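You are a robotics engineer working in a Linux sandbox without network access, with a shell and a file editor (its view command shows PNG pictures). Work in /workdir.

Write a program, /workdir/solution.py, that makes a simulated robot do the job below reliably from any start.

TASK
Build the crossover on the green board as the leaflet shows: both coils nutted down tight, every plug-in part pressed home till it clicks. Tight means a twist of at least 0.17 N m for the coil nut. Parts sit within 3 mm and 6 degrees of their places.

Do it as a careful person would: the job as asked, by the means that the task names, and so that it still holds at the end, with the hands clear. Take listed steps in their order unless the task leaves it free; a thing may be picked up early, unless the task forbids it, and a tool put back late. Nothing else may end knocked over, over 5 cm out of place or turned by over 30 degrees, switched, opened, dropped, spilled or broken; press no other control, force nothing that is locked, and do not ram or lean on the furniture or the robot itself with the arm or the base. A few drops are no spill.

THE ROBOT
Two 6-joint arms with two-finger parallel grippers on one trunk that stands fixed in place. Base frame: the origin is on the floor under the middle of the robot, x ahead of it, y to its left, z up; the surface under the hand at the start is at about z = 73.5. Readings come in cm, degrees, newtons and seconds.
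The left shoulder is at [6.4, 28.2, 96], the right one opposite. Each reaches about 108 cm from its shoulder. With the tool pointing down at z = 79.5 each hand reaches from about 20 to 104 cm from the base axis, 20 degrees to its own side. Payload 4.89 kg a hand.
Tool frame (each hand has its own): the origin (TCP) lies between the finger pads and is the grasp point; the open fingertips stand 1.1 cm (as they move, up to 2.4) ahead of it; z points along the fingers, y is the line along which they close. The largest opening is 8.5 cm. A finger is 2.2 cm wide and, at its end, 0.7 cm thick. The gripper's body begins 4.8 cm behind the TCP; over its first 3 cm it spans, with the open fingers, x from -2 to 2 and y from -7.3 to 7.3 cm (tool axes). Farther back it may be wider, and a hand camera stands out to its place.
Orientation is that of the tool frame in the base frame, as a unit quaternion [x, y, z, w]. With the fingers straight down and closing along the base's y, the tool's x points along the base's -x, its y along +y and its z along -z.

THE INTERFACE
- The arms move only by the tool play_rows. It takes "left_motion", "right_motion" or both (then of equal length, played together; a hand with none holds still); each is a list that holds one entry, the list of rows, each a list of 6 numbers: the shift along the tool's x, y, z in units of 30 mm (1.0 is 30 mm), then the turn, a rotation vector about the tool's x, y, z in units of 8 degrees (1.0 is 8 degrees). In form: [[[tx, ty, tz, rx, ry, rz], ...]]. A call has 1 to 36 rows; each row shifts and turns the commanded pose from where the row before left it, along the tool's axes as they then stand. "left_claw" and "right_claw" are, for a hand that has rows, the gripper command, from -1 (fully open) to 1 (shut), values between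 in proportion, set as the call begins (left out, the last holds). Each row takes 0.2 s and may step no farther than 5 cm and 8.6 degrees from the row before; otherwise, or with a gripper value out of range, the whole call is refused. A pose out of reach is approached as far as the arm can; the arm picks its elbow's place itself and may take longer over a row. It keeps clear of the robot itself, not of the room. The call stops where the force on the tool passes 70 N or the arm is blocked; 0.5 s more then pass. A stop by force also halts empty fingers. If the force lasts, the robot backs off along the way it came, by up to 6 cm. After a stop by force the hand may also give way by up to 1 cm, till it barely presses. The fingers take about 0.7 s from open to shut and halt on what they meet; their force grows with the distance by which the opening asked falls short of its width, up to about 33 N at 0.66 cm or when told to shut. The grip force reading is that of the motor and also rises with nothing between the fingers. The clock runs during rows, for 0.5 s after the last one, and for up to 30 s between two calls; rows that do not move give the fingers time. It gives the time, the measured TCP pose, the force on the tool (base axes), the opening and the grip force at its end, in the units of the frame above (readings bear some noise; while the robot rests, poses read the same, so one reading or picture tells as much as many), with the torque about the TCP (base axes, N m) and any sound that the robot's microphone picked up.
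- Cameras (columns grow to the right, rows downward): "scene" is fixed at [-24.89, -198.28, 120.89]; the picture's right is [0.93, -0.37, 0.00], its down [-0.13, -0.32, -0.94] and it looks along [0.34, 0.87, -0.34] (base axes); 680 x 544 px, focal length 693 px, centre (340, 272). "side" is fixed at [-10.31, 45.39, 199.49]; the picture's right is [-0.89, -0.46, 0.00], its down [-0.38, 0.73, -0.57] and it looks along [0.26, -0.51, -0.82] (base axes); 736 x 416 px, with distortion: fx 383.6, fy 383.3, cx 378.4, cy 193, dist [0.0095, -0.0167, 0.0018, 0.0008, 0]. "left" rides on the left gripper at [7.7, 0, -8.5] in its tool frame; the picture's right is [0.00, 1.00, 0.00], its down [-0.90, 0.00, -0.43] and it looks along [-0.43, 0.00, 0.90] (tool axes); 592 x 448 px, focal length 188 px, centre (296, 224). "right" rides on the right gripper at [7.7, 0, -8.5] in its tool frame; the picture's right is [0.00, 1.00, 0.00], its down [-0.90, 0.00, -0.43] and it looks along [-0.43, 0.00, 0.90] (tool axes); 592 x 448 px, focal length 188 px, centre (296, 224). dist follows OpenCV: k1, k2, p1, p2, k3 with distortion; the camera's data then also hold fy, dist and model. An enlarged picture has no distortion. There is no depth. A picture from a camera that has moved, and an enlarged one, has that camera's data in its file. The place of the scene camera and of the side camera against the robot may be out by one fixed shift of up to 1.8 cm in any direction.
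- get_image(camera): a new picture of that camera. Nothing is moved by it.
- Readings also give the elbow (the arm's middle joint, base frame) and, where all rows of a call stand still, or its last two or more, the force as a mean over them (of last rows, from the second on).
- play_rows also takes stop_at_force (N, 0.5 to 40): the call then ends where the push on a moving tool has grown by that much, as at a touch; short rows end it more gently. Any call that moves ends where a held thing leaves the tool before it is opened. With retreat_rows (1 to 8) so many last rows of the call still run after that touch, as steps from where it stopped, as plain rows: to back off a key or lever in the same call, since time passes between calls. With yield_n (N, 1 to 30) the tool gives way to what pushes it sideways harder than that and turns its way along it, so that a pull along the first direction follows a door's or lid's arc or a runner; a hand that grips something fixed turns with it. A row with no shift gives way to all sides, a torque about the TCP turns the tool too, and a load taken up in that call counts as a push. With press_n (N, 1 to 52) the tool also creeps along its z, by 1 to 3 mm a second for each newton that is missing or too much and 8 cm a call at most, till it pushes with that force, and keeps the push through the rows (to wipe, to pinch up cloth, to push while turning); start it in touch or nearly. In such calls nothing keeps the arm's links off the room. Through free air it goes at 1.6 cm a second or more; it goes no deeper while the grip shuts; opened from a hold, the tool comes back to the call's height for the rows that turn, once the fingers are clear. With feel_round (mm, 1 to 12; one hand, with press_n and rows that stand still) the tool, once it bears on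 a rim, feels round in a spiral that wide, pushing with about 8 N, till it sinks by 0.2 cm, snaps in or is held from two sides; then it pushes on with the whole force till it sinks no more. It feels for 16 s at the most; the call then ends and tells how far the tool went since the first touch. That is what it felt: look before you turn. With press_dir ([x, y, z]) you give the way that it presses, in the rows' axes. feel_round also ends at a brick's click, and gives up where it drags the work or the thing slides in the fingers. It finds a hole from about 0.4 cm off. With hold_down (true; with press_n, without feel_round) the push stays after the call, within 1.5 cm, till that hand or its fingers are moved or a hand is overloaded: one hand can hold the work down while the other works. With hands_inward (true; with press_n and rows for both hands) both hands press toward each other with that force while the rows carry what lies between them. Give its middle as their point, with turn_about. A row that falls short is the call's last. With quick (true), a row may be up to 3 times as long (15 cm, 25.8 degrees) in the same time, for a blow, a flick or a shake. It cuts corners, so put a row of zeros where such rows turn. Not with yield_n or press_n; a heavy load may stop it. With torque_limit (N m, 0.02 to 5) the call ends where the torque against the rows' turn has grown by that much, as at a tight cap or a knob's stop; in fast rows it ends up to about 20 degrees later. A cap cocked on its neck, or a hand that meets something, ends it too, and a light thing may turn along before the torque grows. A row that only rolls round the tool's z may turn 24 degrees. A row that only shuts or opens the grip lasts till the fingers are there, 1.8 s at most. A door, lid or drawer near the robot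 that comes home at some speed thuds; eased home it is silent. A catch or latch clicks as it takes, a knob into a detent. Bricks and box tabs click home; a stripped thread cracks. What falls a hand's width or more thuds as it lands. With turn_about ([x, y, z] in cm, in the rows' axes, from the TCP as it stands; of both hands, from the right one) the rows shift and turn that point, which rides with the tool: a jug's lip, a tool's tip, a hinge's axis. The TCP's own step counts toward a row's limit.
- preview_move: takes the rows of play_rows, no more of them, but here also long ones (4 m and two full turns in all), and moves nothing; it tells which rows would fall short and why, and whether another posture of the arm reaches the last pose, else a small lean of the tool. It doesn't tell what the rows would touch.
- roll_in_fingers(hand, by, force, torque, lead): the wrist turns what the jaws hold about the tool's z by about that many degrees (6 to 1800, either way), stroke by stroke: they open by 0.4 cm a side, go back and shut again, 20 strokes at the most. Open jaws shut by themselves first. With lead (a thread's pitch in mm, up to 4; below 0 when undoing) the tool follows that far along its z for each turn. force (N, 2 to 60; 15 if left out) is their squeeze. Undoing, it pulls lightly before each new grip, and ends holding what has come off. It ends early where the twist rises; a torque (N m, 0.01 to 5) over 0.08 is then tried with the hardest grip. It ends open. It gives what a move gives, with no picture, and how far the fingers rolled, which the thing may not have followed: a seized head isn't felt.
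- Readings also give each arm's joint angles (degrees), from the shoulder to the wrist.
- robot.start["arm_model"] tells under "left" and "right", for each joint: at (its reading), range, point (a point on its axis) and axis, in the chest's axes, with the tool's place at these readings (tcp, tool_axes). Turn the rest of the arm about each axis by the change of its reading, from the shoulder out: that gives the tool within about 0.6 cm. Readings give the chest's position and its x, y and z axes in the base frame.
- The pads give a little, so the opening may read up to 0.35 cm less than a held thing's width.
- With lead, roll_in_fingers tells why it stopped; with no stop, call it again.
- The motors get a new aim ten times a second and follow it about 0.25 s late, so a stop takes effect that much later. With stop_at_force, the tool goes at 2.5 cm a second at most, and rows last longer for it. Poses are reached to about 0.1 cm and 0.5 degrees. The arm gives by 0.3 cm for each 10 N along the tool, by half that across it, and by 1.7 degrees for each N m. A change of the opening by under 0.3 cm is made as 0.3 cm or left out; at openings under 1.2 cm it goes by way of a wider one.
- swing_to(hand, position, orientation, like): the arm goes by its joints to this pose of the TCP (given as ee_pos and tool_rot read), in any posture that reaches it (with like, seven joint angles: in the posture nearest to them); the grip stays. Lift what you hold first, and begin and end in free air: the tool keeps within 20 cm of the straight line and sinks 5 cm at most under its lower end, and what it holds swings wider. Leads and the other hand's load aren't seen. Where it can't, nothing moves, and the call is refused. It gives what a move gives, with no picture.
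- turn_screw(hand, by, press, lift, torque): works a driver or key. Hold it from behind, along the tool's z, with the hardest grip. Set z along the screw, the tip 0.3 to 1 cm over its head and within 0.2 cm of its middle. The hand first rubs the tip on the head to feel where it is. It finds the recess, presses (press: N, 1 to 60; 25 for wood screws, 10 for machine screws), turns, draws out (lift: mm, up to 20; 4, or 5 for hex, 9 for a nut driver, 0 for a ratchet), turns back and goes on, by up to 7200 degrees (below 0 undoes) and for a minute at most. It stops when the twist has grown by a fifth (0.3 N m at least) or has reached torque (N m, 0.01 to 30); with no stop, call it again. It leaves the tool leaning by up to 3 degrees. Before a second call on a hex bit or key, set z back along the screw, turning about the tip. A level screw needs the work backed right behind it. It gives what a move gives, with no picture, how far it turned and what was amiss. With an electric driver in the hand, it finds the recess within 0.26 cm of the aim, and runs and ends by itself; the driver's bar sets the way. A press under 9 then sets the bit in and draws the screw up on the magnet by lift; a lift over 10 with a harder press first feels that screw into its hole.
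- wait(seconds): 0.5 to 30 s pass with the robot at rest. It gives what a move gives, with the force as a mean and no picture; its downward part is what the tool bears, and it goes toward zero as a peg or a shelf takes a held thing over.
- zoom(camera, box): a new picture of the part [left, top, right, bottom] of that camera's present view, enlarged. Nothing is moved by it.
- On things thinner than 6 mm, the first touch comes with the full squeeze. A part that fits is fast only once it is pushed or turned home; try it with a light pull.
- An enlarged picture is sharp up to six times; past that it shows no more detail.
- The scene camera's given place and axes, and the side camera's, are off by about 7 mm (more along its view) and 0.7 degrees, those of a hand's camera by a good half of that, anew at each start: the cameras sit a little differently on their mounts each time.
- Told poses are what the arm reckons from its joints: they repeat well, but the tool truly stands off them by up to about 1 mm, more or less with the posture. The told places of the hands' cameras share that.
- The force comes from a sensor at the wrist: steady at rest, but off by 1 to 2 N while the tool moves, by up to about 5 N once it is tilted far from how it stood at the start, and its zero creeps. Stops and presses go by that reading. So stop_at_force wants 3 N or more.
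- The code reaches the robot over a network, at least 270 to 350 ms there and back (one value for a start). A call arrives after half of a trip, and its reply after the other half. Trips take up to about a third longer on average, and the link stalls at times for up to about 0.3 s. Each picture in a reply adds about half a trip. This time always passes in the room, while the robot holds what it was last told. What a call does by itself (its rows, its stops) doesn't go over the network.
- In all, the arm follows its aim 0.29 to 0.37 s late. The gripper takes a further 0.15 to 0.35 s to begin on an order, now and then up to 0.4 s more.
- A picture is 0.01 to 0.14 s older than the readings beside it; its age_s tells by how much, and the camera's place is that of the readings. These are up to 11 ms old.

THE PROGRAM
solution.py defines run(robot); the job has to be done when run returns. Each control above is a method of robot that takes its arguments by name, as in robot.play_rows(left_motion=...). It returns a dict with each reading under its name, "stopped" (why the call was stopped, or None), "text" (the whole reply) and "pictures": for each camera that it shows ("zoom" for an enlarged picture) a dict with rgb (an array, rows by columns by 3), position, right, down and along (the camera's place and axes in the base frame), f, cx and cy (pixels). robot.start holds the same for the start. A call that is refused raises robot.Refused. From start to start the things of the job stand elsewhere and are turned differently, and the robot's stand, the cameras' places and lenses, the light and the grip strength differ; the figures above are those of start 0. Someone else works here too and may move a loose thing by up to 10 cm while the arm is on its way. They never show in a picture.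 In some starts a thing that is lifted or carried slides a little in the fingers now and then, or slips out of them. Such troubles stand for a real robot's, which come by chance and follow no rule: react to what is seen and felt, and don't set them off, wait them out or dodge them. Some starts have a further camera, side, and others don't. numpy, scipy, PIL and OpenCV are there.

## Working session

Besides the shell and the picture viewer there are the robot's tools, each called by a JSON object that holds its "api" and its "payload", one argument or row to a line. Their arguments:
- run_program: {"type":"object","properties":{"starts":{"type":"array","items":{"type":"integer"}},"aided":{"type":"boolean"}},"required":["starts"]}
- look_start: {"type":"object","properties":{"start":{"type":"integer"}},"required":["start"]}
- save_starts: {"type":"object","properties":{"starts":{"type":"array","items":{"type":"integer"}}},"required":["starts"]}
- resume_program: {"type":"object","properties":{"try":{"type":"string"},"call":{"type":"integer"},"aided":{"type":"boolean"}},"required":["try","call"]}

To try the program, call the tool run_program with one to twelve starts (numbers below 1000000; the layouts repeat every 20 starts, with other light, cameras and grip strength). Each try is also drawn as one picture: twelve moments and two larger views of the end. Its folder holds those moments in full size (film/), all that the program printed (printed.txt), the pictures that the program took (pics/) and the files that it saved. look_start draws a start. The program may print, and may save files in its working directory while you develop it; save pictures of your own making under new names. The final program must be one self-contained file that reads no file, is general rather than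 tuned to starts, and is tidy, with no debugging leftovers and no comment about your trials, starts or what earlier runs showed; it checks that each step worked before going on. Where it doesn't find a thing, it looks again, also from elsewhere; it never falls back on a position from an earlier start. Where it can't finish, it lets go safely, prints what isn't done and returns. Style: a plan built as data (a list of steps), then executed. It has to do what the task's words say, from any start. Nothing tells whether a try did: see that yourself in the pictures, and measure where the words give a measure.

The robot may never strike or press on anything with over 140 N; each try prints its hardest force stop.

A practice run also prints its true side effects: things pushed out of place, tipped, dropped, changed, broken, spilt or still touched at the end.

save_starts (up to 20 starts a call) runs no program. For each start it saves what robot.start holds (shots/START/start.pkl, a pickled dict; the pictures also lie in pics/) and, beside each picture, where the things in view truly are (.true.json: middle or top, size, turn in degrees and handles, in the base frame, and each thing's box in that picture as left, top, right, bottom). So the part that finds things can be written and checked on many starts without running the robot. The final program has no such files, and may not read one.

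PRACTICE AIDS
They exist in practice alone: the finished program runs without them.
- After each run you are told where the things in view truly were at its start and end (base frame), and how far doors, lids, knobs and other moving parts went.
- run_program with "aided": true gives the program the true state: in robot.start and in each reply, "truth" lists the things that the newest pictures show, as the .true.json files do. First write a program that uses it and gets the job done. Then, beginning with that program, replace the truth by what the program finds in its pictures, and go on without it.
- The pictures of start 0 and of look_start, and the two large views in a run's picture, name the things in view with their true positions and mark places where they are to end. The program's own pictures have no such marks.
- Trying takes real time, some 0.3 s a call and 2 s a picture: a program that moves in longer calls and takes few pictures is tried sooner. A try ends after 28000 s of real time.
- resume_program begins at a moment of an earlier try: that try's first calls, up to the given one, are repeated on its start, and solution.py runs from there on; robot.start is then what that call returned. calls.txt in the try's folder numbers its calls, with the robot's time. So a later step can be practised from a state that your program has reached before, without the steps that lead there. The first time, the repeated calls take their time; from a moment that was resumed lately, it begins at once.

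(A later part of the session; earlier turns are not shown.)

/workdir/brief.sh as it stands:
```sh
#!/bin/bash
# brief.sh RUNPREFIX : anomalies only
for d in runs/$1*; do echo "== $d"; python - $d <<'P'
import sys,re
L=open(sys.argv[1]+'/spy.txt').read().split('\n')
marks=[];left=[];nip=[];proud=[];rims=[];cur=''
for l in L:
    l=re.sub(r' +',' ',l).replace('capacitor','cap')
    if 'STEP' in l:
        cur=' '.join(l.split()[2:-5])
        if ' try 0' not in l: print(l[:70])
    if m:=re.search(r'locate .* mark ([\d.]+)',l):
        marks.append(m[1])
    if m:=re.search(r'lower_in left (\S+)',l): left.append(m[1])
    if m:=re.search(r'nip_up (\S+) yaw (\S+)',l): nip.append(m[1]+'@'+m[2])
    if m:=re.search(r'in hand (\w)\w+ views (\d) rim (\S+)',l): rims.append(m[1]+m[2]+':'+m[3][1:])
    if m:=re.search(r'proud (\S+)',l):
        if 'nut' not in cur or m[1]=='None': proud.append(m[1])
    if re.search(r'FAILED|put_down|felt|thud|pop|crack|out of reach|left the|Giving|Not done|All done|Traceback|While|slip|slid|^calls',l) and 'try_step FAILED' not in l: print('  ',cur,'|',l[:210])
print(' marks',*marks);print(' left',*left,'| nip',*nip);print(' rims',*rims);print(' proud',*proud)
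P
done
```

{"api": "run_program", "payload": {
  "starts": [52,53,54,55,56,57,58,59,60,63,61,66],
  "aided": true
}}

```text
start 52: the program ran to its end; ended at 1523 s after 588 calls; force stops 1, the hardest at 70 N; side effects: none; picture: runs/024_start52/film.png
truly, at the start (base frame, cm): large copper coil middle [61.0, 21.7, 74.9], turned -139.0 degrees; small copper coil middle [58.9, 30.1, 74.5], turned 25.0 degrees; large capacitor middle [60.6, -38.1, 74.7], turned -14.0 degrees; medium capacitor middle [82.0, -19.1, 74.4], turned 110.0 degrees; small capacitor middle [59.2, -6.1, 74.2], turned -31.0 degrees; power resistor middle [83.2, -29.4, 74.1], turned 121.0 degrees; power resistor middle [53.3, -15.4, 74.1], turned 107.0 degrees; link plug middle [69.1, -38.8, 74.1], turned 37.0 degrees; link plug middle [57.1, 4.9, 74.1], turned -144.0 degrees; coil nut middle [82.7, 42.8, 74.1], turned 106.0 degrees; coil nut middle [70.7, 29.2, 74.1], turned 157.0 degrees
truly, at the end (base frame, cm): large copper coil middle [75.7, 11.3, 76.5], turned -135.0 degrees; small copper coil middle [75.9, -8.1, 76.1], turned 25.0 degrees; large capacitor middle [76.7, 4.2, 76.2], turned 90.0 degrees; medium capacitor middle [76.7, -1.8, 76.0], turned 90.0 degrees; small capacitor middle [68.5, -7.8, 75.8], turned 90.0 degrees; power resistor middle [71.9, -1.4, 75.6], turned 90.0 degrees; power resistor middle [71.9, 5.4, 75.6], turned 90.0 degrees; link plug middle [67.5, 2.0, 75.8], turned 90.0 degrees; link plug middle [67.9, 12.0, 75.8], turned 90.0 degrees; coil nut middle [75.7, 11.3, 78.5], turned 75.0 degrees; coil nut middle [75.9, -8.0, 77.7], turned 127.0 degrees; bass port middle [65.0, 56.0, 75.7], turned -90.0 degrees; brass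 thumb nut middle [57.7, 68.8, 74.1], turned -90.0 degrees; small tweeter middle [65.0, 64.0, 74.7], turned -90.0 degrees; brass thumb nut middle [57.7, 74.6, 74.1], turned -90.0 degrees; control knob middle [72.5, 53.5, 74.3], turned -90.0 degrees
All done. | calls 588 pics 154 real 1891 15:26:50 15:58:21

start 53: the program ran to its end; ended at 2301 s after 1056 calls; force stops 0; side effects: none; picture: runs/024_start53/film.png
truly, at the start (base frame, cm): large copper coil middle [64.5, 24.9, 74.9], turned 14.0 degrees; small copper coil middle [76.6, 3.5, 74.5], turned -112.0 degrees; large capacitor middle [48.1, 1.0, 74.7], turned -10.0 degrees; medium capacitor middle [72.4, -9.8, 74.6], turned 15.0 degrees; small capacitor middle [45.2, -5.8, 74.2], turned -112.0 degrees; power resistor middle [65.4, -36.0, 74.1], turned -170.0 degrees; power resistor middle [44.2, -33.0, 74.1], turned -53.0 degrees; link plug middle [72.5, -24.9, 74.1], turned 135.0 degrees; link plug middle [46.5, -18.6, 74.1], turned -146.0 degrees; coil nut middle [55.4, 28.2, 74.1], turned -1.0 degrees; coil nut middle [56.9, 22.5, 74.1], turned -13.0 degrees; leaflet middle [85.9, -22.0, 86.8], turned -90.0 degrees
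truly, at the end (base frame, cm): large copper coil middle [65.7, 11.3, 76.5], turned 15.0 degrees; small copper coil middle [65.9, -8.0, 76.1], turned -111.0 degrees; large capacitor middle [66.7, 4.2, 76.2], turned 90.0 degrees; medium capacitor middle [66.7, -1.8, 76.0], turned 90.0 degrees; small capacitor middle [58.5, -7.8, 75.8], turned 90.0 degrees; power resistor middle [61.9, 5.4, 75.6], turned -90.0 degrees; power resistor middle [61.9, -1.4, 75.6], turned 90.0 degrees; link plug middle [46.5, -23.4, 74.7], turned -90.0 degrees; link plug middle [57.9, 12.0, 75.8], turned 90.0 degrees; coil nut middle [65.7, 11.3, 78.5], turned -33.0 degrees; coil nut middle [65.9, -8.0, 77.7], turned -52.0 degrees; bass port middle [55.0, 56.0, 75.7], turned -90.0 degrees; small tweeter middle [55.0, 64.0, 74.7], turned -90.0 degrees; control knob middle [62.5, 53.5, 74.3], turned -90.0 degrees; brass thumb nut middle [47.7, 68.8, 74.1], turned -90.0 degrees; full range driver middle [63.0, 61.5, 75.1], turned -90.0 degrees
Not done: link plug on J2 | calls 1056 pics 259 real 2576 15:25:59 16:08:55

start 54: the program ran to its end; ended at 1368 s after 498 calls; force stops 0; side effects: none; picture: runs/024_start54/film.png
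truly, at the start (base frame, cm): large copper coil middle [63.6, 36.3, 74.9], turned -129.0 degrees; small copper coil middle [53.3, 18.9, 74.5], turned 89.0 degrees; large capacitor middle [58.5, -30.0, 74.7], turned 75.0 degrees; medium capacitor middle [83.1, -8.8, 74.4], turned 78.0 degrees; small capacitor middle [56.0, -0.4, 74.2], turned -27.0 degrees; power resistor middle [54.5, -14.6, 74.1], turned 30.0 degrees; power resistor middle [77.9, -27.7, 74.1], turned 19.0 degrees; link plug middle [58.5, 14.3, 74.1], turned 13.0 degrees; link plug middle [63.8, -5.0, 74.1], turned 93.0 degrees; coil nut middle [62.2, 3.5, 74.1], turned -130.0 degrees; coil nut middle [53.9, 8.1, 74.1], turned 114.0 degrees
truly, at the end (base frame, cm): large copper coil middle [75.6, 21.3, 76.5], turned -129.0 degrees; small copper coil middle [75.9, 2.0, 76.1], turned 88.0 degrees; large capacitor middle [76.7, 14.2, 76.2], turned 90.0 degrees; medium capacitor middle [76.7, 8.2, 76.0], turned 90.0 degrees; small capacitor middle [68.5, 2.2, 75.8], turned 90.0 degrees; power resistor middle [71.9, 8.6, 75.6], turned 90.0 degrees; power resistor middle [71.9, 15.4, 75.6], turned 90.0 degrees; link plug middle [67.5, 12.0, 75.8], turned 90.0 degrees; link plug middle [67.9, 22.0, 75.8], turned 90.0 degrees; coil nut middle [75.9, 2.0, 77.7], turned -143.0 degrees; coil nut middle [75.7, 21.3, 78.5], turned 83.0 degrees; bass port middle [65.0, 66.0, 75.7], turned -90.0 degrees; control knob middle [72.5, 63.5, 74.3], turned -90.0 degrees; small tweeter middle [65.0, 74.0, 74.7], turned -90.0 degrees; brass thumb nut middle [57.7, 78.8, 74.1], turned -90.0 degrees; full range driver middle [73.0, 71.5, 75.1], turned -90.0 degrees
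All done. | calls 498 pics 130 real 1671 15:26:52 15:54:43

start 55: the program ran to its end; ended at 1351 s after 519 calls; force stops 0; side effects: none; picture: runs/024_start55/film.png
truly, at the start (base frame, cm): large copper coil middle [58.8, 35.5, 74.9], turned -97.0 degrees; small copper coil middle [67.8, 19.4, 74.5], turned -149.0 degrees; large capacitor middle [79.2, -24.3, 74.7], turned 100.0 degrees; medium capacitor middle [52.9, -11.9, 74.4], turned -67.0 degrees; small capacitor middle [68.7, -20.4, 74.3], turned -12.0 degrees; power resistor middle [51.6, -37.3, 74.1], turned 70.0 degrees; power resistor middle [56.9, -3.0, 74.3], turned 59.0 degrees; link plug middle [49.5, 3.9, 74.1], turned 18.0 degrees; link plug middle [61.8, -19.7, 74.1], turned -33.0 degrees; coil nut middle [80.0, 10.2, 74.1], turned -22.0 degrees; coil nut middle [79.5, 20.7, 74.1], turned -84.0 degrees; control knob middle [67.5, 48.5, 74.3], turned -90.0 degrees; bass port middle [60.0, 51.0, 75.7], turned -90.0 degrees; control knob middle [73.5, 48.5, 74.3], turned -90.0 degrees; diffuser chart middle [96.1, 18.0, 86.8], turned 90.0 degrees; full range driver middle [68.0, 56.5, 75.1], turned -90.0 degrees
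truly, at the end (base frame, cm): large copper coil middle [70.7, 6.3, 76.5], turned -97.0 degrees; small copper coil middle [70.8, -13.0, 76.1], turned -152.0 degrees; large capacitor middle [71.7, -0.8, 76.2], turned 90.0 degrees; medium capacitor middle [71.7, -6.8, 76.0], turned 90.0 degrees; small capacitor middle [63.5, -12.8, 75.8], turned 90.0 degrees; power resistor middle [66.9, -6.4, 75.6], turned 90.0 degrees; power resistor middle [66.9, 0.4, 75.6], turned 90.0 degrees; link plug middle [62.5, -3.0, 75.8], turned 90.0 degrees; link plug middle [62.9, 7.0, 75.8], turned 90.0 degrees; coil nut middle [70.7, 6.3, 78.5], turned -54.0 degrees; coil nut middle [70.9, -13.0, 77.7], turned -115.0 degrees; bass port middle [60.0, 51.0, 75.7], turned -90.0 degrees; brass thumb nut middle [52.7, 63.8, 74.1], turned -90.0 degrees; small tweeter middle [60.0, 59.0, 74.7], turned -90.0 degrees; brass thumb nut middle [52.7, 69.6, 74.1], turned -90.0 degrees; small tweeter middle [60.0, 66.0, 74.7], turned -90.0 degrees
All done. | calls 519 pics 133 real 1688 15:26:53 15:55:01

start 56: the program ran to its end; ended at 1328 s after 491 calls; force stops 0; side effects: none; picture: runs/024_start56/film.png
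truly, at the start (base frame, cm): large copper coil middle [64.0, 21.0, 74.9], turned 1.0 degrees; small copper coil middle [81.4, -2.3, 74.5], turned 178.0 degrees; large capacitor middle [57.1, -5.0, 75.0], turned -148.0 degrees; medium capacitor middle [53.3, 1.3, 74.4], turned -80.0 degrees; small capacitor middle [80.2, -17.0, 74.2], turned -5.0 degrees; power resistor middle [59.3, -17.2, 74.6], turned -47.0 degrees; power resistor middle [68.7, -20.7, 74.3], turned -175.0 degrees; link plug middle [48.6, -9.2, 74.1], turned -106.0 degrees; link plug middle [76.4, -42.1, 74.1], turned -130.0 degrees; coil nut middle [81.4, 9.5, 74.1], turned -133.0 degrees; coil nut middle [54.4, 8.2, 74.1], turned -123.0 degrees; control knob middle [67.5, 48.5, 74.3], turned -90.0 degrees; control knob middle [73.5, 48.5, 74.3], turned -90.0 degrees; diffuser chart middle [96.1, 18.0, 86.8], turned 90.0 degrees; bass port middle [60.0, 51.0, 75.7], turned -90.0 degrees; full range driver middle [68.0, 56.5, 75.1], turned -90.0 degrees
truly, at the end (base frame, cm): large copper coil middle [70.7, 6.2, 76.5], turned 1.0 degrees; small copper coil middle [70.9, -12.9, 76.1], turned 162.0 degrees; large capacitor middle [71.7, -0.8, 76.2], turned 90.0 degrees; medium capacitor middle [71.7, -6.8, 76.0], turned 90.0 degrees; small capacitor middle [63.5, -12.8, 75.8], turned 90.0 degrees; power resistor middle [66.9, -6.4, 75.6], turned 90.0 degrees; power resistor middle [66.9, 0.4, 75.6], turned 90.0 degrees; link plug middle [62.9, 7.0, 75.8], turned 90.0 degrees; link plug middle [62.5, -3.0, 75.8], turned 90.0 degrees; coil nut middle [70.7, 6.3, 78.5], turned -161.0 degrees; coil nut middle [70.9, -13.0, 77.7], turned -138.0 degrees; bass port middle [60.0, 51.0, 75.7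], turned -90.0 degrees; brass thumb nut middle [52.7, 63.8, 74.1], turned -90.0 degrees; small tweeter middle [60.0, 59.0, 74.7], turned -90.0 degrees; brass thumb nut middle [52.7, 69.6, 74.1], turned -90.0 degrees; small tweeter middle [60.0, 66.0, 74.7], turned -90.0 degrees
All done. | calls 491 pics 125 real 1636 15:25:05 15:52:21

start 57: the program ran to its end; ended at 1275 s after 500 calls; force stops 0; side effects: none; picture: runs/024_start57/film.png
truly, at the start (base frame, cm): large copper coil middle [66.0, 26.1, 74.9], turned 73.0 degrees; small copper coil middle [74.5, 37.5, 74.5], turned 2.0 degrees; large capacitor middle [73.6, -38.7, 74.7], turned 155.0 degrees; medium capacitor middle [52.4, -23.0, 74.4], turned 69.0 degrees; small capacitor middle [52.4, -1.8, 74.2], turned 178.0 degrees; power resistor middle [62.0, -39.6, 74.1], turned 134.0 degrees; power resistor middle [79.6, -27.0, 74.1], turned 76.0 degrees; link plug middle [50.9, 6.0, 74.1], turned 30.0 degrees; link plug middle [55.4, 11.5, 74.1], turned 60.0 degrees; coil nut middle [53.8, 20.6, 74.1], turned -68.0 degrees; coil nut middle [80.9, 8.7, 74.1], turned -12.0 degrees; leaflet middle [93.5, -23.3, 86.8], turned -90.0 degrees
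truly, at the end (base frame, cm): large copper coil middle [70.7, 11.3, 76.5], turned 74.0 degrees; small copper coil middle [70.9, -8.0, 76.1], turned 2.0 degrees; large capacitor middle [71.7, 4.2, 76.2], turned 90.0 degrees; medium capacitor middle [71.7, -1.8, 76.0], turned 90.0 degrees; small capacitor middle [63.5, -7.8, 75.8], turned 90.0 degrees; power resistor middle [66.9, -1.4, 75.6], turned 90.0 degrees; power resistor middle [66.9, 5.4, 75.6], turned 91.0 degrees; link plug middle [62.5, 2.0, 75.8], turned 90.0 degrees; link plug middle [62.9, 12.0, 75.8], turned 90.0 degrees; coil nut middle [70.7, 11.3, 78.5], turned -97.0 degrees; coil nut middle [70.9, -8.0, 77.7], turned -47.0 degrees; bass port middle [60.0, 56.0, 75.7], turned -90.0 degrees; small tweeter middle [60.0, 64.0, 74.7], turned -90.0 degrees; brass thumb nut middle [52.7, 68.8, 74.1], turned -90.0 degrees; control knob middle [67.5, 53.5, 74.3], turned -90.0 degrees; full range driver middle [68.0, 61.5, 75.1], turned -90.0 degrees
All done. | calls 500 pics 135 real 1628 15:25:04 15:52:12

start 58: the program ran to its end; ended at 1435 s after 579 calls; force stops 0; side effects: none; picture: runs/024_start58/film.png
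truly, at the start (base frame, cm): large copper coil middle [55.6, 24.1, 74.9], turned -77.0 degrees; small copper coil middle [83.3, 48.5, 74.5], turned 111.0 degrees; large capacitor middle [84.0, -29.9, 74.7], turned 95.0 degrees; medium capacitor middle [65.1, -34.6, 74.4], turned 116.0 degrees; small capacitor middle [62.9, 0.3, 74.5], turned 5.0 degrees; power resistor middle [62.0, 6.9, 74.4], turned -172.0 degrees; power resistor middle [58.5, -23.2, 74.1], turned 14.0 degrees; link plug middle [82.2, 1.6, 74.1], turned 79.0 degrees; link plug middle [82.6, -14.9, 74.1], turned 161.0 degrees; coil nut middle [66.6, 32.0, 74.1], turned 4.0 degrees; coil nut middle [56.9, 38.1, 74.1], turned 164.0 degrees; diffuser chart middle [101.1, 28.0, 86.8], turned 90.0 degrees; leaflet middle [98.0, -17.3, 86.8], turned -95.0 degrees
truly, at the end (base frame, cm): large copper coil middle [75.7, 16.2, 76.5], turned -77.0 degrees; small copper coil middle [75.9, -3.1, 76.1], turned 110.0 degrees; large capacitor middle [76.7, 9.2, 76.2], turned 90.0 degrees; medium capacitor middle [76.7, 3.2, 76.0], turned 90.0 degrees; small capacitor middle [68.5, -2.8, 75.8], turned 90.0 degrees; power resistor middle [71.9, 10.4, 75.6], turned 90.0 degrees; power resistor middle [71.9, 3.6, 75.6], turned 90.0 degrees; link plug middle [67.9, 17.0, 75.8], turned 90.0 degrees; link plug middle [67.5, 7.0, 75.8], turned 90.0 degrees; coil nut middle [75.7, 16.3, 78.5], turned -31.0 degrees; coil nut middle [75.9, -3.0, 77.7], turned 117.0 degrees; bass port middle [65.0, 61.0, 75.7], turned -90.0 degrees; brass thumb nut middle [57.7, 73.8, 74.1], turned -90.0 degrees; small tweeter middle [65.0, 69.0, 74.7], turned -90.0 degrees; control knob middle [72.5, 58.5, 74.3], turned -90.0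 degrees; full range driver middle [73.0, 66.5, 75.1], turned -90.0 degrees
All done. | calls 579 pics 146 real 1830 15:25:07 15:55:37

start 59: the program ran to its end; ended at 1262 s after 463 calls; force stops 0; side effects: none; picture: runs/024_start59/film.png
truly, at the start (base frame, cm): large copper coil middle [58.3, 14.0, 74.9], turned -146.0 degrees; small copper coil middle [46.0, -9.8, 74.5], turned -63.0 degrees; large capacitor middle [45.9, -41.7, 74.7], turned -77.0 degrees; medium capacitor middle [72.6, -25.1, 74.4], turned -129.0 degrees; small capacitor middle [43.2, -28.7, 74.2], turned -112.0 degrees; power resistor middle [55.3, -48.9, 74.1], turned -102.0 degrees; power resistor middle [55.4, -25.2, 74.1], turned 123.0 degrees; link plug middle [45.4, -19.7, 74.1], turned -64.0 degrees; link plug middle [44.6, -35.1, 74.1], turned -97.0 degrees; coil nut middle [62.8, 25.8, 74.1], turned 165.0 degrees; coil nut middle [76.9, 6.1, 74.1], turned -180.0 degrees; diffuser chart middle [91.1, 13.0, 86.8], turned 90.0 degrees; leaflet middle [89.7, -32.1, 86.8], turned -84.0 degrees
truly, at the end (base frame, cm): large copper coil middle [65.7, 1.3, 76.5], turned -146.0 degrees; small copper coil middle [65.9, -18.0, 76.1], turned -63.0 degrees; large capacitor middle [66.7, -5.8, 76.2], turned 90.0 degrees; medium capacitor middle [66.7, -11.8, 76.0], turned 90.0 degrees; small capacitor middle [58.5, -17.8, 75.8], turned 90.0 degrees; power resistor middle [61.9, -11.4, 75.6], turned 90.0 degrees; power resistor middle [61.9, -4.6, 75.6], turned 90.0 degrees; link plug middle [57.9, 2.0, 75.8], turned 90.0 degrees; link plug middle [57.5, -8.0, 75.8], turned 90.0 degrees; coil nut middle [65.7, 1.3, 78.5], turned 132.0 degrees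; coil nut middle [65.9, -18.0, 77.7], turned 149.0 degrees; bass port middle [55.0, 46.0, 75.7], turned -90.0 degrees; full range driver middle [63.0, 51.5, 75.1], turned -90.0 degrees; control knob middle [62.5, 43.5, 74.3], turned -90.0 degrees; full range driver middle [63.0, 60.5, 75.1], turned -90.0 degrees; control knob middle [68.5, 43.5, 74.3], turned -90.0 degrees
All done. | calls 463 pics 117 real 1522 15:25:56 15:51:18

start 60: the program ran to its end; ended at 1311 s after 542 calls; force stops 0; side effects: none; picture: runs/024_start60/film.png
truly, at the start (base frame, cm): large copper coil middle [47.0, 44.0, 74.9], turned 177.0 degrees; small copper coil middle [67.0, 31.5, 74.5], turned -60.0 degrees; large capacitor middle [71.8, -8.6, 74.9], turned -42.0 degrees; medium capacitor middle [45.6, -20.1, 74.4], turned 107.0 degrees; small capacitor middle [47.2, -11.0, 74.2], turned -33.0 degrees; power resistor middle [67.5, -34.3, 74.1], turned -40.0 degrees; power resistor middle [47.9, 0.9, 74.1], turned -1.0 degrees; link plug middle [60.7, -35.1, 74.1], turned 71.0 degrees; link plug middle [47.9, -25.7, 74.1], turned 0.0 degrees; coil nut middle [44.6, 9.5, 74.1], turned -161.0 degrees; coil nut middle [55.2, 25.8, 74.1], turned -25.0 degrees; leaflet middle [86.6, -16.5, 86.8], turned -91.0 degrees; diffuser chart middle [91.1, 28.0, 86.8], turned 90.0 degrees; control knob middle [62.5, 58.5, 74.3], turned -90.0 degrees; control knob middle [68.5, 58.5, 74.3], turned -90.0 degrees; bass port middle [55.0, 61.0, 75.7], turned -90.0 degrees
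truly, at the end (base frame, cm): large copper coil middle [65.7, 16.3, 76.5], turned 177.0 degrees; small copper coil middle [65.9, -3.1, 76.1], turned -60.0 degrees; large capacitor middle [66.7, 9.2, 76.2], turned 90.0 degrees; medium capacitor middle [66.7, 3.2, 76.0], turned 90.0 degrees; small capacitor middle [58.5, -2.8, 75.8], turned 90.0 degrees; power resistor middle [61.9, 3.6, 75.6], turned 90.0 degrees; power resistor middle [61.9, 10.4, 75.6], turned 90.0 degrees; link plug middle [57.9, 17.0, 75.8], turned -90.0 degrees; link plug middle [57.5, 7.0, 75.8], turned 90.0 degrees; coil nut middle [65.9, -3.0, 77.7], turned 166.0 degrees; coil nut middle [65.7, 16.3, 78.5], turned -52.0 degrees; bass port middle [55.0, 61.0, 75.7], turned -90.0 degrees; control knob middle [62.5, 58.5, 74.3], turned -90.0 degrees; small tweeter middle [55.0, 69.0, 74.7], turned -90.0 degrees; full range driver middle [63.0, 66.5, 75.1], turned -90.0 degrees; brass thumb nut middle [47.7, 73.8, 74.1], turned -90.0 degrees
All done. | calls 542 pics 136 real 1619 15:26:50 15:53:49

start 63: the program ran to its end; ended at 1367 s after 509 calls; force stops 0; side effects: none; picture: runs/024_start63/film.png
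truly, at the start (base frame, cm): large copper coil middle [50.2, 19.4, 74.9], turned -73.0 degrees; small copper coil middle [52.6, 36.8, 74.5], turned 82.0 degrees; large capacitor middle [45.2, -8.8, 74.7], turned 31.0 degrees; medium capacitor middle [60.3, -16.1, 75.5], turned -164.0 degrees; small capacitor middle [45.9, -33.8, 74.2], turned -36.0 degrees; power resistor middle [45.6, -18.4, 74.1], turned 75.0 degrees; power resistor middle [72.3, -33.4, 74.1], turned -115.0 degrees; link plug middle [73.2, -9.2, 74.1], turned -5.0 degrees; link plug middle [51.1, -19.0, 74.1], turned 7.0 degrees; coil nut middle [69.8, 32.6, 74.1], turned -82.0 degrees; coil nut middle [51.4, 10.3, 74.1], turned -85.0 degrees; leaflet middle [87.3, -21.3, 86.8], turned -93.0 degrees; diffuser chart middle [91.1, 23.0, 86.8], turned 90.0 degrees
truly, at the end (base frame, cm): large copper coil middle [65.6, 11.3, 76.5], turned -74.0 degrees; small copper coil middle [65.9, -8.1, 76.1], turned 81.0 degrees; large capacitor middle [66.7, 4.2, 76.2], turned 90.0 degrees; medium capacitor middle [66.7, -1.8, 76.0], turned -90.0 degrees; small capacitor middle [58.5, -7.8, 75.8], turned 90.0 degrees; power resistor middle [61.9, -1.4, 75.6], turned 90.0 degrees; power resistor middle [61.9, 5.4, 75.6], turned 90.0 degrees; link plug middle [57.9, 12.0, 75.8], turned 90.0 degrees; link plug middle [57.5, 2.0, 75.8], turned 90.0 degrees; coil nut middle [65.9, -8.0, 77.7], turned -113.0 degrees; coil nut middle [65.7, 11.3, 78.5], turned -113.0 degrees; bass port middle [55.0, 56.0, 75.7], turned -90.0 degrees; small tweeter middle [55.0, 64.0, 74.7], turned -90.0 degrees; control knob middle [62.5, 53.5, 74.3], turned -90.0 degrees; brass thumb nut middle [47.7, 68.8, 74.1], turned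 -90.0 degrees; full range driver middle [63.0, 61.5, 75.1], turned -90.0 degrees
All done. | calls 509 pics 122 real 1632 15:25:59 15:53:11

start 61: the program ran to its end; ended at 1246 s after 460 calls; force stops 0; side effects: none; picture: runs/024_start61/film.png
truly, at the start (base frame, cm): large copper coil middle [51.7, 27.2, 74.9], turned 116.0 degrees; small copper coil middle [59.0, 18.6, 74.5], turned -99.0 degrees; large capacitor middle [38.1, -19.1, 74.7], turned 39.0 degrees; medium capacitor middle [52.8, -46.9, 74.4], turned 62.0 degrees; small capacitor middle [37.5, -10.2, 74.2], turned -116.0 degrees; power resistor middle [40.7, 2.4, 74.1], turned 74.0 degrees; power resistor middle [53.3, -22.0, 74.7], turned -176.0 degrees; link plug middle [62.9, -35.9, 74.1], turned -124.0 degrees; link plug middle [41.9, -44.0, 74.1], turned 27.0 degrees; coil nut middle [66.8, 5.8, 74.1], turned -40.0 degrees; coil nut middle [47.5, 15.6, 74.1], turned -140.0 degrees; leaflet middle [77.7, -26.9, 86.8], turned -86.0 degrees; diffuser chart middle [81.1, 18.0, 86.8], turned 90.0 degrees; control knob middle [58.5, 48.5, 74.3], turned -90.0 degrees; control knob middle [52.5, 48.5, 74.3], turned -90.0 degrees; bass port middle [45.0, 51.0, 75.7], turned -90.0 degrees
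truly, at the end (base frame, cm): large copper coil middle [55.8, 6.3, 76.5], turned 116.0 degrees; small copper coil middle [55.9, -13.0, 76.1], turned -100.0 degrees; large capacitor middle [56.7, -0.8, 76.2], turned 90.0 degrees; medium capacitor middle [56.7, -6.8, 76.0], turned 90.0 degrees; small capacitor middle [48.5, -12.8, 75.8], turned 90.0 degrees; power resistor middle [51.9, 0.4, 75.6], turned 90.0 degrees; power resistor middle [51.9, -6.4, 75.6], turned 90.0 degrees; link plug middle [47.9, 7.0, 75.8], turned 90.0 degrees; link plug middle [47.5, -3.0, 75.8], turned 90.0 degrees; coil nut middle [55.9, -13.0, 77.7], turned -71.0 degrees; coil nut middle [55.7, 6.3, 78.5], turned -170.0 degrees; bass port middle [45.0, 51.0, 75.7], turned -90.0 degrees; control knob middle [52.5, 48.5, 74.3], turned -90.0 degrees; full range driver middle [53.0, 56.5, 75.1], turned -90.0 degrees; small tweeter middle [45.0, 59.0, 74.7], turned -90.0 degrees; control knob middle [58.5, 48.5, 74.3], turned -90.0 degrees
All done. | calls 460 pics 119 real 1577 15:25:07 15:51:24

start 66: the program ran to its end; ended at 1229 s after 464 calls; force stops 0; side effects: none; picture: runs/024_start66/film.png
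truly, at the start (base frame, cm): large copper coil middle [62.3, 15.2, 74.9], turned -140.0 degrees; small copper coil middle [46.9, 36.0, 74.5], turned 132.0 degrees; large capacitor middle [41.4, -17.4, 74.8], turned 68.0 degrees; medium capacitor middle [38.5, -45.5, 74.4], turned -96.0 degrees; small capacitor middle [64.4, -29.7, 74.2], turned -134.0 degrees; power resistor middle [42.4, -0.6, 74.1], turned -95.0 degrees; power resistor middle [66.1, -50.6, 74.1], turned -60.0 degrees; link plug middle [34.7, -11.8, 74.1], turned 26.0 degrees; link plug middle [63.9, -21.1, 74.1], turned -140.0 degrees; coil nut middle [48.5, 17.9, 74.1], turned 34.0 degrees; coil nut middle [37.0, 0.7, 74.1], turned 174.0 degrees; diffuser chart middle [81.1, 13.0, 86.8], turned 90.0 degrees; leaflet middle [81.8, -31.2, 86.8], turned -93.0 degrees
truly, at the end (base frame, cm): large copper coil middle [55.7, 1.3, 76.5], turned -140.0 degrees; small copper coil middle [55.9, -18.0, 76.1], turned 133.0 degrees; large capacitor middle [56.7, -5.8, 76.2], turned 90.0 degrees; medium capacitor middle [56.7, -11.8, 76.0], turned 90.0 degrees; small capacitor middle [48.5, -17.8, 75.8], turned 90.0 degrees; power resistor middle [51.9, -4.6, 75.6], turned 89.0 degrees; power resistor middle [51.9, -11.4, 75.6], turned 90.0 degrees; link plug middle [47.5, -8.0, 75.8], turned 90.0 degrees; link plug middle [47.9, 2.0, 75.8], turned 90.0 degrees; coil nut middle [55.7, 1.3, 78.5], turned 0.0 degrees; coil nut middle [55.9, -18.0, 77.7], turned 141.0 degrees; bass port middle [45.0, 46.0, 75.7], turned -90.0 degrees; small tweeter middle [45.0, 54.0, 74.7], turned -90.0 degrees; full range driver middle [53.0, 51.5, 75.1], turned -90.0 degrees; control knob middle [52.5, 43.5, 74.3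], turned -90.0 degrees; small tweeter middle [45.0, 61.0, 74.7], turned -90.0 degrees
All done. | calls 464 pics 122 real 1493 15:26:04 15:50:58
```

```bash
cd /workdir && cp core.py good2.py && ./brief.sh 024 | grep -v -E "^ (marks|rims|proud)|All done|calls |try_step" | cut -c1-230
```

```text
== runs/024_start52
#151 STEP large coil L1 try 1 t=314.0 cpu=69 real=504
#197 STEP coil nut L1 try 1 t=415.9 cpu=70 real=626
#253 STEP coil nut L2 try 1 t=684.5 cpu=71 real=951
#265 STEP coil nut L2 try 2 t=720.0 cpu=71 real=990
   large cap C1 |  #484 play_rows right {} [60.77, -37.37, 85.36] F [0.3, -0.3, -0.9] w 3.16 ['stops so far: 1, the hardest at 70 N', 'stopped in row 4 (right hand): the held thing left the tool; the comma']
   large cap C1 |  #484 pick FAILED: the right arm was stopped: stopped in row 4 (right hand): the held thing left the tool; the commanded pose is now the measured one
   large cap C1 | The large cap for C1: the right arm was stopped: stopped in row 4 (right hand): the held thing left the tool; the commanded pose is now the measured one.
#486 STEP large cap C1 try 1 t=1308.3 cpu=85 real=1674
 left 0.66 0.06 0.01 0.61 0.64 0.58 1.13 0.85 0.92 0.88 0.23 0.19 0.26 0.24 0.16 | nip 0.31@-39 0.27@-31
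== runs/024_start53
   resistor R1 |  #304 felt 0.05
   medium cap C2 |  #374 put_down right
   link plug J2 |  #489 play_rows right {} [73.59, -23.86, 84.97] F [0.2, 1.3, -0.3] w 0.0 ['stopped in row 4 (right hand): the held thing left the tool; the comma']
   link plug J2 |  #489 pick FAILED: the right arm was stopped: stopped in row 4 (right hand): the held thing left the tool; the commanded pose is now the measured one
   link plug J2 | The link plug for J2: the right arm was stopped: stopped in row 4 (right hand): the held thing left the tool; the commanded pose is now the measured one.
#491 STEP link plug J2 try 1 t=1264.6 cpu=78 real=1525
   link plug J2 |  #507 put_down right
   link plug J2 |  #529 put_down right
   link plug J2 |  #551 put_down right
   link plug J2 |  #573 put_down right
   link plug J2 |  #595 put_down right
#601 STEP link plug J2 try 2 t=1475.4 cpu=93 real=1746
   link plug J2 |  #618 put_down right
   link plug J2 |  #640 put_down right
   link plug J2 |  #662 put_down right
   link plug J2 |  #684 put_down right
   link plug J2 |  #706 put_down right
   link plug J2 |  #707 play_rows right {} [46.49, -21.99, 84.14] F [-0.4, 1.0, -0.5] w 0.0 ['stopped in row 16 (right hand): the held thing left the tool; the comm']
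   link plug J2 |  #707 put_down FAILED: the right arm was stopped: stopped in row 16 (right hand): the held thing left the tool; the commanded pose is now the measured one
   link plug J2 | The link plug for J2: the right arm was stopped: stopped in row 16 (right hand): the held thing left the tool; the commanded pose is now the measured one.
#709 STEP link plug J2 try 3 t=1678.2 cpu=105 real=1938
   link plug J2 |  #725 put_down right
   link plug J2 |  #726 play_rows right {} [46.51, -21.99, 84.28] F [-0.3, 1.3, -0.8] w 0.0 ['stopped in row 9 (right hand): the held thing left the tool; the comma']
   link plug J2 |  #726 put_down FAILED: the right arm was stopped: stopped in row 9 (right hand): the held thing left the tool; the commanded pose is now the measured one
   link plug J2 | The link plug for J2: the right arm was stopped: stopped in row 9 (right hand): the held thing left the tool; the commanded pose is now the measured one.
#728 STEP link plug J2 try 4 t=1708.8 cpu=108 real=1967
   link plug J2 |  #744 put_down right
   link plug J2 |  #766 put_down right
   link plug J2 |  #788 put_down right
   link plug J2 |  #810 put_down right
   link plug J2 |  #832 put_down right
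#838 STEP link plug J2 try 5 t=1912.2 cpu=120 real=2146
   link plug J2 |  #856 put_down right
   link plug J2 |  #878 put_down right
   link plug J2 |  #900 put_down right
   link plug J2 |  #901 play_rows right {} [46.47, -21.92, 84.2] F [-0.2, 0.9, -0.3] w 0.0 ['stopped in row 15 (right hand): the held thing left the tool; the comm']
   link plug J2 |  #901 put_down FAILED: the right arm was stopped: stopped in row 15 (right hand): the held thing left the tool; the commanded pose is now the measured one
   link plug J2 | The link plug for J2: the right arm was stopped: stopped in row 15 (right hand): the held thing left the tool; the commanded pose is now the measured one.
#903 STEP link plug J2 try 6 t=2029.1 cpu=127 real=2279
   link plug J2 |  #919 put_down right
   link plug J2 |  #941 put_down right
   link plug J2 |  #942 play_rows right {} [46.53, -21.96, 84.3] F [0.0, 1.0, -0.7] w 0.0 ['stopped in row 12 (right hand): the held thing left the tool; the comm']
   link plug J2 |  #942 put_down FAILED: the right arm was stopped: stopped in row 12 (right hand): the held thing left the tool; the commanded pose is now the measured one
   link plug J2 | The link plug for J2: the right arm was stopped: stopped in row 12 (right hand): the held thing left the tool; the commanded pose is now the measured one.
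#944 STEP link plug J2 try 7 t=2101.3 cpu=132 real=2358
   link plug J2 |  #960 put_down right
   link plug J2 |  #982 put_down right
   link plug J2 |  #1004 put_down right
   link plug J2 |  #1026 put_down right
   link plug J2 |  #1048 put_down right
   link plug J2 | Giving up: 8 tries at one step failed.
   link plug J2 | Not done: link plug on J2
 left 0.07 0.09 0.57 0.65 0.25 0.24 0.18 0.23 0.23 0.91 | nip 0.36@-15 0.28@-31
== runs/024_start54
   link plug J1 |  #429 pick FAILED: the right fingers stand at 0.0 cm, not at 2.4 cm
#431 STEP link plug J1 try 1 t=1215.7 cpu=76 real=1490
 left 0.01 0.09 0.95 0.66 0.26 0.93 0.28 0.25 0.17 0.91 0.16 | nip 0.30@-31 0.26@-32
== runs/024_start55
   small coil L2 |  #161 pick FAILED: the small coil is no longer where it was seen
#162 STEP small coil L2 try 1 t=309.9 cpu=68 real=500
   small cap C3 |  #354 put_down right
 left 0.00 0.07 0.67 0.63 0.21 0.22 0.25 0.21 0.89 0.23 0.15 | nip 0.34@-35 0.36@-51
== runs/024_start56
   small coil L2 |  #158 play_rows left {} [81.45, -2.24, 84.28] F [-0.1, 0.3, 0.0] w 0.0 ['stopped in row 4 (left hand): the held thing left the tool; the comman']
   small coil L2 |  #158 pick FAILED: the left arm was stopped: stopped in row 4 (left hand): the held thing left the tool; the commanded pose is now the measured one
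   small coil L2 | The small coil for L2: the left arm was stopped: stopped in row 4 (left hand): the held thing left the tool; the commanded pose is now the measured one.
#160 STEP small coil L2 try 1 t=311.4 cpu=64 real=487
 left 0.05 -0.03 0.53 0.67 0.12 0.16 0.13 0.17 0.14 0.14 0.07 | nip 0.26@-51 0.26@-27
== runs/024_start57
   resistor R1 |  #320 felt 0.05
 left -0.00 0.00 0.64 0.76 0.94 0.23 0.94 0.25 0.88 0.89 0.96 | nip 0.27@-31 0.31@-32
== runs/024_start58
   resistor R1 |  #285 put_down right
   small cap C3 |  #368 put_down right
   link plug J1 |  #482 put_down right
   link plug J2 |  #535 put_down right
 left 0.01 0.02 0.65 0.55 0.32 0.27 0.20 1.05 0.96 1.01 0.16 | nip 0.25@-55 0.38@-43
== runs/024_start59
   resistor R1 |  #278 felt 0.05
 left 0.01 0.04 0.55 0.57 0.27 0.14 0.86 0.14 0.13 0.87 0.13 | nip 0.28@-27 0.29@-11
== runs/024_start60
   resistor R2 |  #371 felt 0.04
   link plug J1 |  #474 play_rows right {} [57.24, -23.38, 84.85] F [-0.1, 0.2, -1.1] w 0.0 ['stopped in row 8 (right hand): the held thing left the tool; the comma']
   link plug J1 |  #474 hand_over FAILED: the right arm was stopped: stopped in row 8 (right hand): the held thing left the tool; the commanded pose is now the measured one
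   link plug J1 | The link plug for J1: the right arm was stopped: stopped in row 8 (right hand): the held thing left the tool; the commanded pose is now the measured one.
#476 STEP link plug J1 try 1 t=1178.5 cpu=74 real=1458
 left -0.04 -0.00 0.55 0.69 0.21 -0.02 0.19 0.20 0.15 0.18 0.14 | nip 0.29@-36 0.18@-56 0.21@-55
== runs/024_start61
 left 0.04 0.02 0.58 0.59 0.13 0.16 0.85 0.81 0.77 0.13 0.87 | nip 0.27@-15 0.27@-51
== runs/024_start63
   resistor R1 |  #278 felt 0.01
   medium cap C2 |  #350 put_down right
   link plug J1 |  #436 put_down right
 left -0.03 -0.02 0.64 0.65 0.69 0.74 0.02 0.05 0.05 0.28 0.69 | nip 0.26@-47 0.33@-47
== runs/024_start66
 left -0.01 -0.01 0.66 0.59 0.87 0.85 0.13 0.14 0.11 0.18 0.12 | nip 0.29@-27 0.30@-20
```

```bash
cd /workdir && sed -n '/#491 STEP/,/#601 STEP/p' runs/024_start53/spy.txt | cut -c1-200 | head -24; echo; sed -n '/#151 STEP/,+1p' runs/024_start52/spy.txt >/dev/null; grep -n -E "STEP|FAILED|The |70 N|feel_round" runs/024_start52/spy.txt | cut -c1-260 | head -24
```

```text
#491 STEP link plug J2 try 1 t=1264.6 cpu=78 real=1525
  #491 search ['link plug']
  #499 locate link plug [ 73.32 -22.88  74.57] mark 0.91 err [-0.09  0.04 -0.14] yaw -9 tilt 89/90
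  #499 pick right link plug [ 73.32 -22.88  74.57] w 1.3 open 2.5 yaw/lean 34.0 [ 0.  0. -0.]
  #507 put_down right
   #510 play_rows right {'stop_at_force': 4} [46.57, -21.98, 76.12] F [-0.1, 0.9, 0.1] w 1.28 ['stopped in row 7 (right hand): the force on the tool changed by as muc']
  #512 search ['link plug']
  #521 locate link plug [ 46.57 -22.02  74.61] mark 0.85 err [-0.04 -0.02 -0.09] yaw -12 tilt 91/90
  #521 pick right link plug [ 46.57 -22.02  74.61] w 1.3 open 2.5 yaw/lean -89.0 [ 0. -0.  0.]
  #529 put_down right
   #532 play_rows right {'stop_at_force': 4} [46.48, -22.01, 76.07] F [-0.3, 1.3, 0.0] w 1.28 ['stopped in row 7 (right hand): the force on the tool changed by as muc']
  #534 search ['link plug']
  #543 locate link plug [ 46.45 -21.97  74.65] mark 0.93 err [-0.05  0.03 -0.05] yaw -8 tilt 91/90
  #543 pick right link plug [ 46.45 -21.97  74.65] w 1.3 open 2.5 yaw/lean 90.0 [-0. -0.  0.]
  #551 put_down right
   #554 play_rows right {'stop_at_force': 4} [46.51, -21.93, 76.06] F [0.2, 0.9, 0.6] w 1.28 ['stopped in row 7 (right hand): the force on the tool changed by as muc']
  #556 search ['link plug']
  #565 locate link plug [ 46.49 -21.99  74.64] mark 0.88 err [-0.11  0.01 -0.06] yaw 58 tilt 90/90
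  #565 pick right link plug [ 46.49 -21.99  74.64] w 1.3 open 2.5 yaw/lean 89.0 [-0. -0.  0.]
  #573 put_down right
   #576 play_rows right {'stop_at_force': 4} [46.52, -21.91, 76.13] F [-0.1, 1.0, 0.5] w 1.28 ['stopped in row 7 (right hand): the force on the tool changed by as muc']
  #578 search ['link plug']
  #587 locate link plug [ 46.52 -21.92  74.63] mark 0.90 err [-0.08 -0.02 -0.07] yaw -50 tilt 90/90
  #587 pick right link plug [ 46.52 -21.92  74.63] w 1.3 open 2.5 yaw/lean 89.0 [-0. -0.  0.]

18:#135 STEP large coil L1 try 0 t=266.8 cpu=69 real=448
23:   #149 play_rows left {'press_n': 8, 'feel_round': 4} [75.73, 11.25, 77.97] F [0.5, 7.5, 6.9] w 5.2 ['the left tool went since the first touch: [-0.06, -0.04, -0.11]']
24:  #149 try_step FAILED: it did not go onto its stud
25:The large coil for L1: it did not go onto its stud.
26:#151 STEP large coil L1 try 1 t=314.0 cpu=69 real=504
30:#163 STEP small coil L2 try 0 t=338.1 cpu=69 real=536
36:#180 STEP coil nut L1 try 0 t=369.0 cpu=70 real=569
41:   #195 play_rows left {'press_n': 8, 'feel_round': 4} [75.66, 11.33, 80.95] F [13.4, -0.1, 6.5] w 2.32 ['the left tool went since the first touch: [-0.08, 0.03, -0.15]']
42:  #195 try_step FAILED: it did not go onto its stud
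43:The coil nut for L1: it did not go onto its stud.
44:#197 STEP coil nut L1 try 1 t=415.9 cpu=70 real=626
48:   #206 play_rows left {'press_n': 8, 'feel_round': 4} [75.64, 11.32, 80.93] F [0.6, -0.2, 0.6] w 2.32 ['the left tool went since the first touch: [-0.02, 0.0, -0.01]', 'stopped in row 8 (left hand): it sank and bears again, or is held from']
59:#236 STEP coil nut L2 try 0 t=639.6 cpu=71 real=891
64:   #251 play_rows left {'press_n': 8, 'feel_round': 4} [75.93, -8.01, 80.07] F [-12.5, 7.4, 10.8] w 2.28 ['the left tool went since the first touch: [0.02, -0.01, -0.12]']
65:  #251 try_step FAILED: it did not go onto its stud
66:The coil nut for L2: it did not go onto its stud.
67:   #253 play_rows left {} [76.16, -8.15, 81.48] F [-0.8, 0.5, 0.9] w 0.0 ['stops so far: 1, the hardest at 70 N', 'stopped in row 5 (left hand): the force on the tool passed its limit a']
68:#253 STEP coil nut L2 try 1 t=684.5 cpu=71 real=951
69:   #254 play_rows left {} [76.03, -8.05, 83.33] F [0.1, 0.3, 0.2] w 0.0 ['stops so far: 1, the hardest at 70 N']
70:   #255 play_rows left {} [75.88, -7.98, 83.86] F [-0.1, -0.1, -0.1] w 0.0 ['stops so far: 1, the hardest at 70 N']
71:   #256 play_rows left {} [75.9, -7.99, 81.89] F [0.0, -0.2, 0.7] w 0.0 ['stops so far: 1, the hardest at 70 N']
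72:   #258 play_rows right {'right_claw': -1.0} [65.66, -19.89, 93.8] F [-0.2, 0.0, 0.9] w 8.53 ['stops so far: 1, the hardest at 70 N']
74:   #260 play_rows right {} [44.86, -49.91, 98.57] F [0.2, 0.6, 0.0] w 8.53 ['stops so far: 1, the hardest at 70 N']
75:   #261 play_rows left {} [75.86, -8.05, 81.41] F [0.3, -0.3, 0.3] w 0.0 ['stops so far: 1, the hardest at 70 N']
```

```bash
cd /workdir && sed -n '1,3p;18,92p' runs/024_start52/spy.txt | grep -v -E "roll_in|stops so far: 1, the hardest at 70 N'\]$" | sed 's/stopped in row//; s/the force on the tool changed by as much/touch/; s/play_rows //' | cut -c1-210; grep -E "^(14[7-9]|150|19[3-6]|25[0-3]) " runs/024_start52/calls.txt | tr '\n' ';'
```

```text
  cal [14, 14, 14, 13, 11, 12, 12, 14] [-0.27  0.1   0.75] [-0.08  0.19 -0.05] [72.51  1.97 75.  ] -0.09 0.62
  cal [14, 11, 14, 12, 9, 12, 14, 14] [-0.22  0.22 -0.92] [ 0.2  -0.2   0.02] [72.5   2.   75.08] -0.05 1.19
  #42 search ['link plug', 'link plug', 'large capacitor', 'medium capacitor', 'small capacitor', 'resistor', 'resistor', 'coil nut', 'coil nut', 'small coil', 'large coil']
#135 STEP large coil L1 try 0 t=266.8 cpu=69 real=448
  #135 pick left large coil [61.04 21.65 74.79] w 5.4 open 6.6 yaw/lean -0.0 [ 1. -1.  0.]
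  #146 in hand left views 1 rim 0.85 at [ 0.08 -0.02  1.13] before err [ 0.04 -0.04 -0.07] yaw 0 tilt 180/1 | fit err [ 0.02 -0.06 -0.13] yaw 0 tilt 180/1
   #148 left {'stop_at_force': 4.5} [75.79, 11.27, 78.12] F [-0.1, 0.6, -1.9] w 5.2 [' 16 (left hand): the force on the tool changed by as muc']
  #148 lower_in left 0.66
   #149 left {'press_n': 8, 'feel_round': 4} [75.73, 11.25, 77.97] F [0.5, 7.5, 6.9] w 5.2 ['the left tool went since the first touch: [-0.06, -0.04, -0.11]']
  #149 try_step FAILED: it did not go onto its stud
The large coil for L1: it did not go onto its stud.
#151 STEP large coil L1 try 1 t=314.0 cpu=69 real=504
  #157 in hand left views 2 rim 0.80 at [ 0.07 -0.01  1.56] before err [ 0.05 -0.01  0.39] yaw 0 tilt 180/0 | fit err [ 0.05 -0.02 -0.1 ] yaw 0 tilt 179/0
  #160 lower_in left 0.06
  #163 proud 0.01 err [ 0.03 -0.03 -0.1 ] yaw 0 tilt 0/0
#163 STEP small coil L2 try 0 t=338.1 cpu=69 real=536
  #163 pick left small coil [58.89 30.03 74.39] w 4.0 open 5.2 yaw/lean -0.0 [ 0. -1.  0.]
  #175 in hand left views 1 rim 0.87 at [-0.   -0.02  1.52] before err [ 0.02 -0.01 -0.1 ] yaw 0 tilt 0/1 | fit err [ 0.05 -0.03 -0.15] yaw 0 tilt 0/1
   #177 left {'stop_at_force': 4.5} [75.99, -8.06, 77.48] F [0.1, -0.4, 1.1] w 3.96 [' 15 (left hand): the force on the tool changed by as muc']
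  #177 lower_in left 0.01
  #180 proud 0.06 err [-0.01  0.07 -0.1 ] yaw 0 tilt 0/0
#180 STEP coil nut L1 try 0 t=369.0 cpu=70 real=569
  #180 pick left coil nut [82.74 42.78 74.27] w 2.43 open 3.6 yaw/lean 0.0 [-0. -0.  0.]
  #192 in hand left views 1 rim 0.84 at [0.09 0.01 1.83] before err [-0.05 -0.02 -0.03] yaw 0 tilt 0/0 | fit err [-0.05 -0.   -0.04] yaw 0 tilt 0/0
   #194 left {'stop_at_force': 4.5} [75.75, 11.29, 81.08] F [0.3, 0.6, 0.4] w 2.36 [' 5 (left hand): touch']
  #194 lower_in left 0.61
   #195 left {'press_n': 8, 'feel_round': 4} [75.66, 11.33, 80.95] F [13.4, -0.1, 6.5] w 2.32 ['the left tool went since the first touch: [-0.08, 0.03, -0.15]']
  #195 try_step FAILED: it did not go onto its stud
The coil nut for L1: it did not go onto its stud.
#197 STEP coil nut L1 try 1 t=415.9 cpu=70 real=626
  #202 in hand left views 2 rim 0.71 at [ 0.02 -0.03  1.65] before err [-0.04  0.06 -0.24] yaw 0 tilt 0/2 | fit err [ 0.02  0.02 -0.07] yaw 0 tilt 2/2
   #205 left {'stop_at_force': 4.5} [75.67, 11.32, 80.94] F [-0.4, -0.1, 0.4] w 2.32 [' 5 (left hand): touch']
  #205 lower_in left 0.64
   #206 left {'press_n': 8, 'feel_round': 4} [75.64, 11.32, 80.93] F [0.6, -0.2, 0.6] w 2.32 ['the left tool went since the first touch: [-0.02, 0.0, -0.01]', ' 8 (left hand): it sank and bears again, or is hel
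  #208 proud 0.64 err [ 0.03 -0.03 -0.65] yaw 0 tilt 0/0
  #211 proud 0.41 err [ 0.03 -0.03 -0.45] yaw 0 tilt 0/0
  #214 proud 0.24 err [ 0.03 -0.03 -0.25] yaw 0 tilt 0/0
  #217 proud 0.04 err [ 0.03 -0.03 -0.05] yaw 0 tilt 0/0
  #222 proud -0.0 err [ 0.03 -0.03 -0.05] yaw 0 tilt 0/0
  #234 nip_up 0.31 yaw -39 grip 38.8: 18 11 6 3 -6 18 19 24 32 39
#236 STEP coil nut L2 try 0 t=639.6 cpu=71 real=891
  #236 pick left coil nut [70.72 29.17 74.26] w 2.43 open 3.6 yaw/lean 0.0 [ 0.  0. -0.]
  #248 in hand left views 1 rim 0.82 at [ 0.03 -0.01  1.7 ] before err [-0.01 -0.03 -0.1 ] yaw 0 tilt 0/0 | fit err [-0.02 -0.04 -0.05] yaw 0 tilt 0/0
   #250 left {'stop_at_force': 4.5} [75.93, -7.99, 80.18] F [0.2, 0.1, -0.2] w 2.32 [' 6 (left hand): touch']
  #250 lower_in left 0.58
   #251 left {'press_n': 8, 'feel_round': 4} [75.93, -8.01, 80.07] F [-12.5, 7.4, 10.8] w 2.28 ['the left tool went since the first touch: [0.02, -0.01, -0.12]']
  #251 try_step FAILED: it did not go onto its stud
The coil nut for L2: it did not go onto its stud.
   #253 left {} [76.16, -8.15, 81.48] F [-0.8, 0.5, 0.9] w 0.0 ['stops so far: 1, the hardest at 70 N', ' 5 (left hand): the force on the tool passed its limit a']
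#253 STEP coil nut L2 try 1 t=684.5 cpu=71 real=951
  #259 in hand left views 2 rim 0.91 at [ 0.08 -0.    2.42] before err [-0.02 -0.02  1.65] yaw 0 tilt 0/0 | fit err [-0.09 -0.02  0.98] yaw 0 tilt 2/0
   #262 left {'stop_at_force': 4.5} [75.87, -8.04, 81.4] F [0.0, -0.4, 0.3] w 0.0 ['stops so far: 1, the hardest at 70 N', ' 4 (left hand): touch']
  #262 lower_in left 1.13
  #263 try_step FAILED: it did not go onto its stud
The coil nut for L2: it did not go onto its stud.
#265 STEP coil nut L2 try 2 t=720.0 cpu=71 real=990
  #265 search ['coil nut']
  #275 locate coil nut [ 72.18 -12.69  74.3 ] mark 0.07 err [-3.7  -4.49 -4.04] yaw 0 tilt 79/0
  #275 locate coil nut [ 71.45 -13.27  76.03] mark 0.05 err [-4.45 -5.33 -2.46] yaw 0 tilt 18/0
147 289.0 s play_rows;148 293.0 s play_rows;149 310.6 s play_rows;150 311.8 s play_rows;193 393.2 s play_rows;194 395.2 s play_rows;195 412.8 s play_rows;196 413.9 s play_rows;250 663.3 s play_rows;251 680.8 s play_rows;252 682.1 s play_rows;253 684.5 s play_rows;
```

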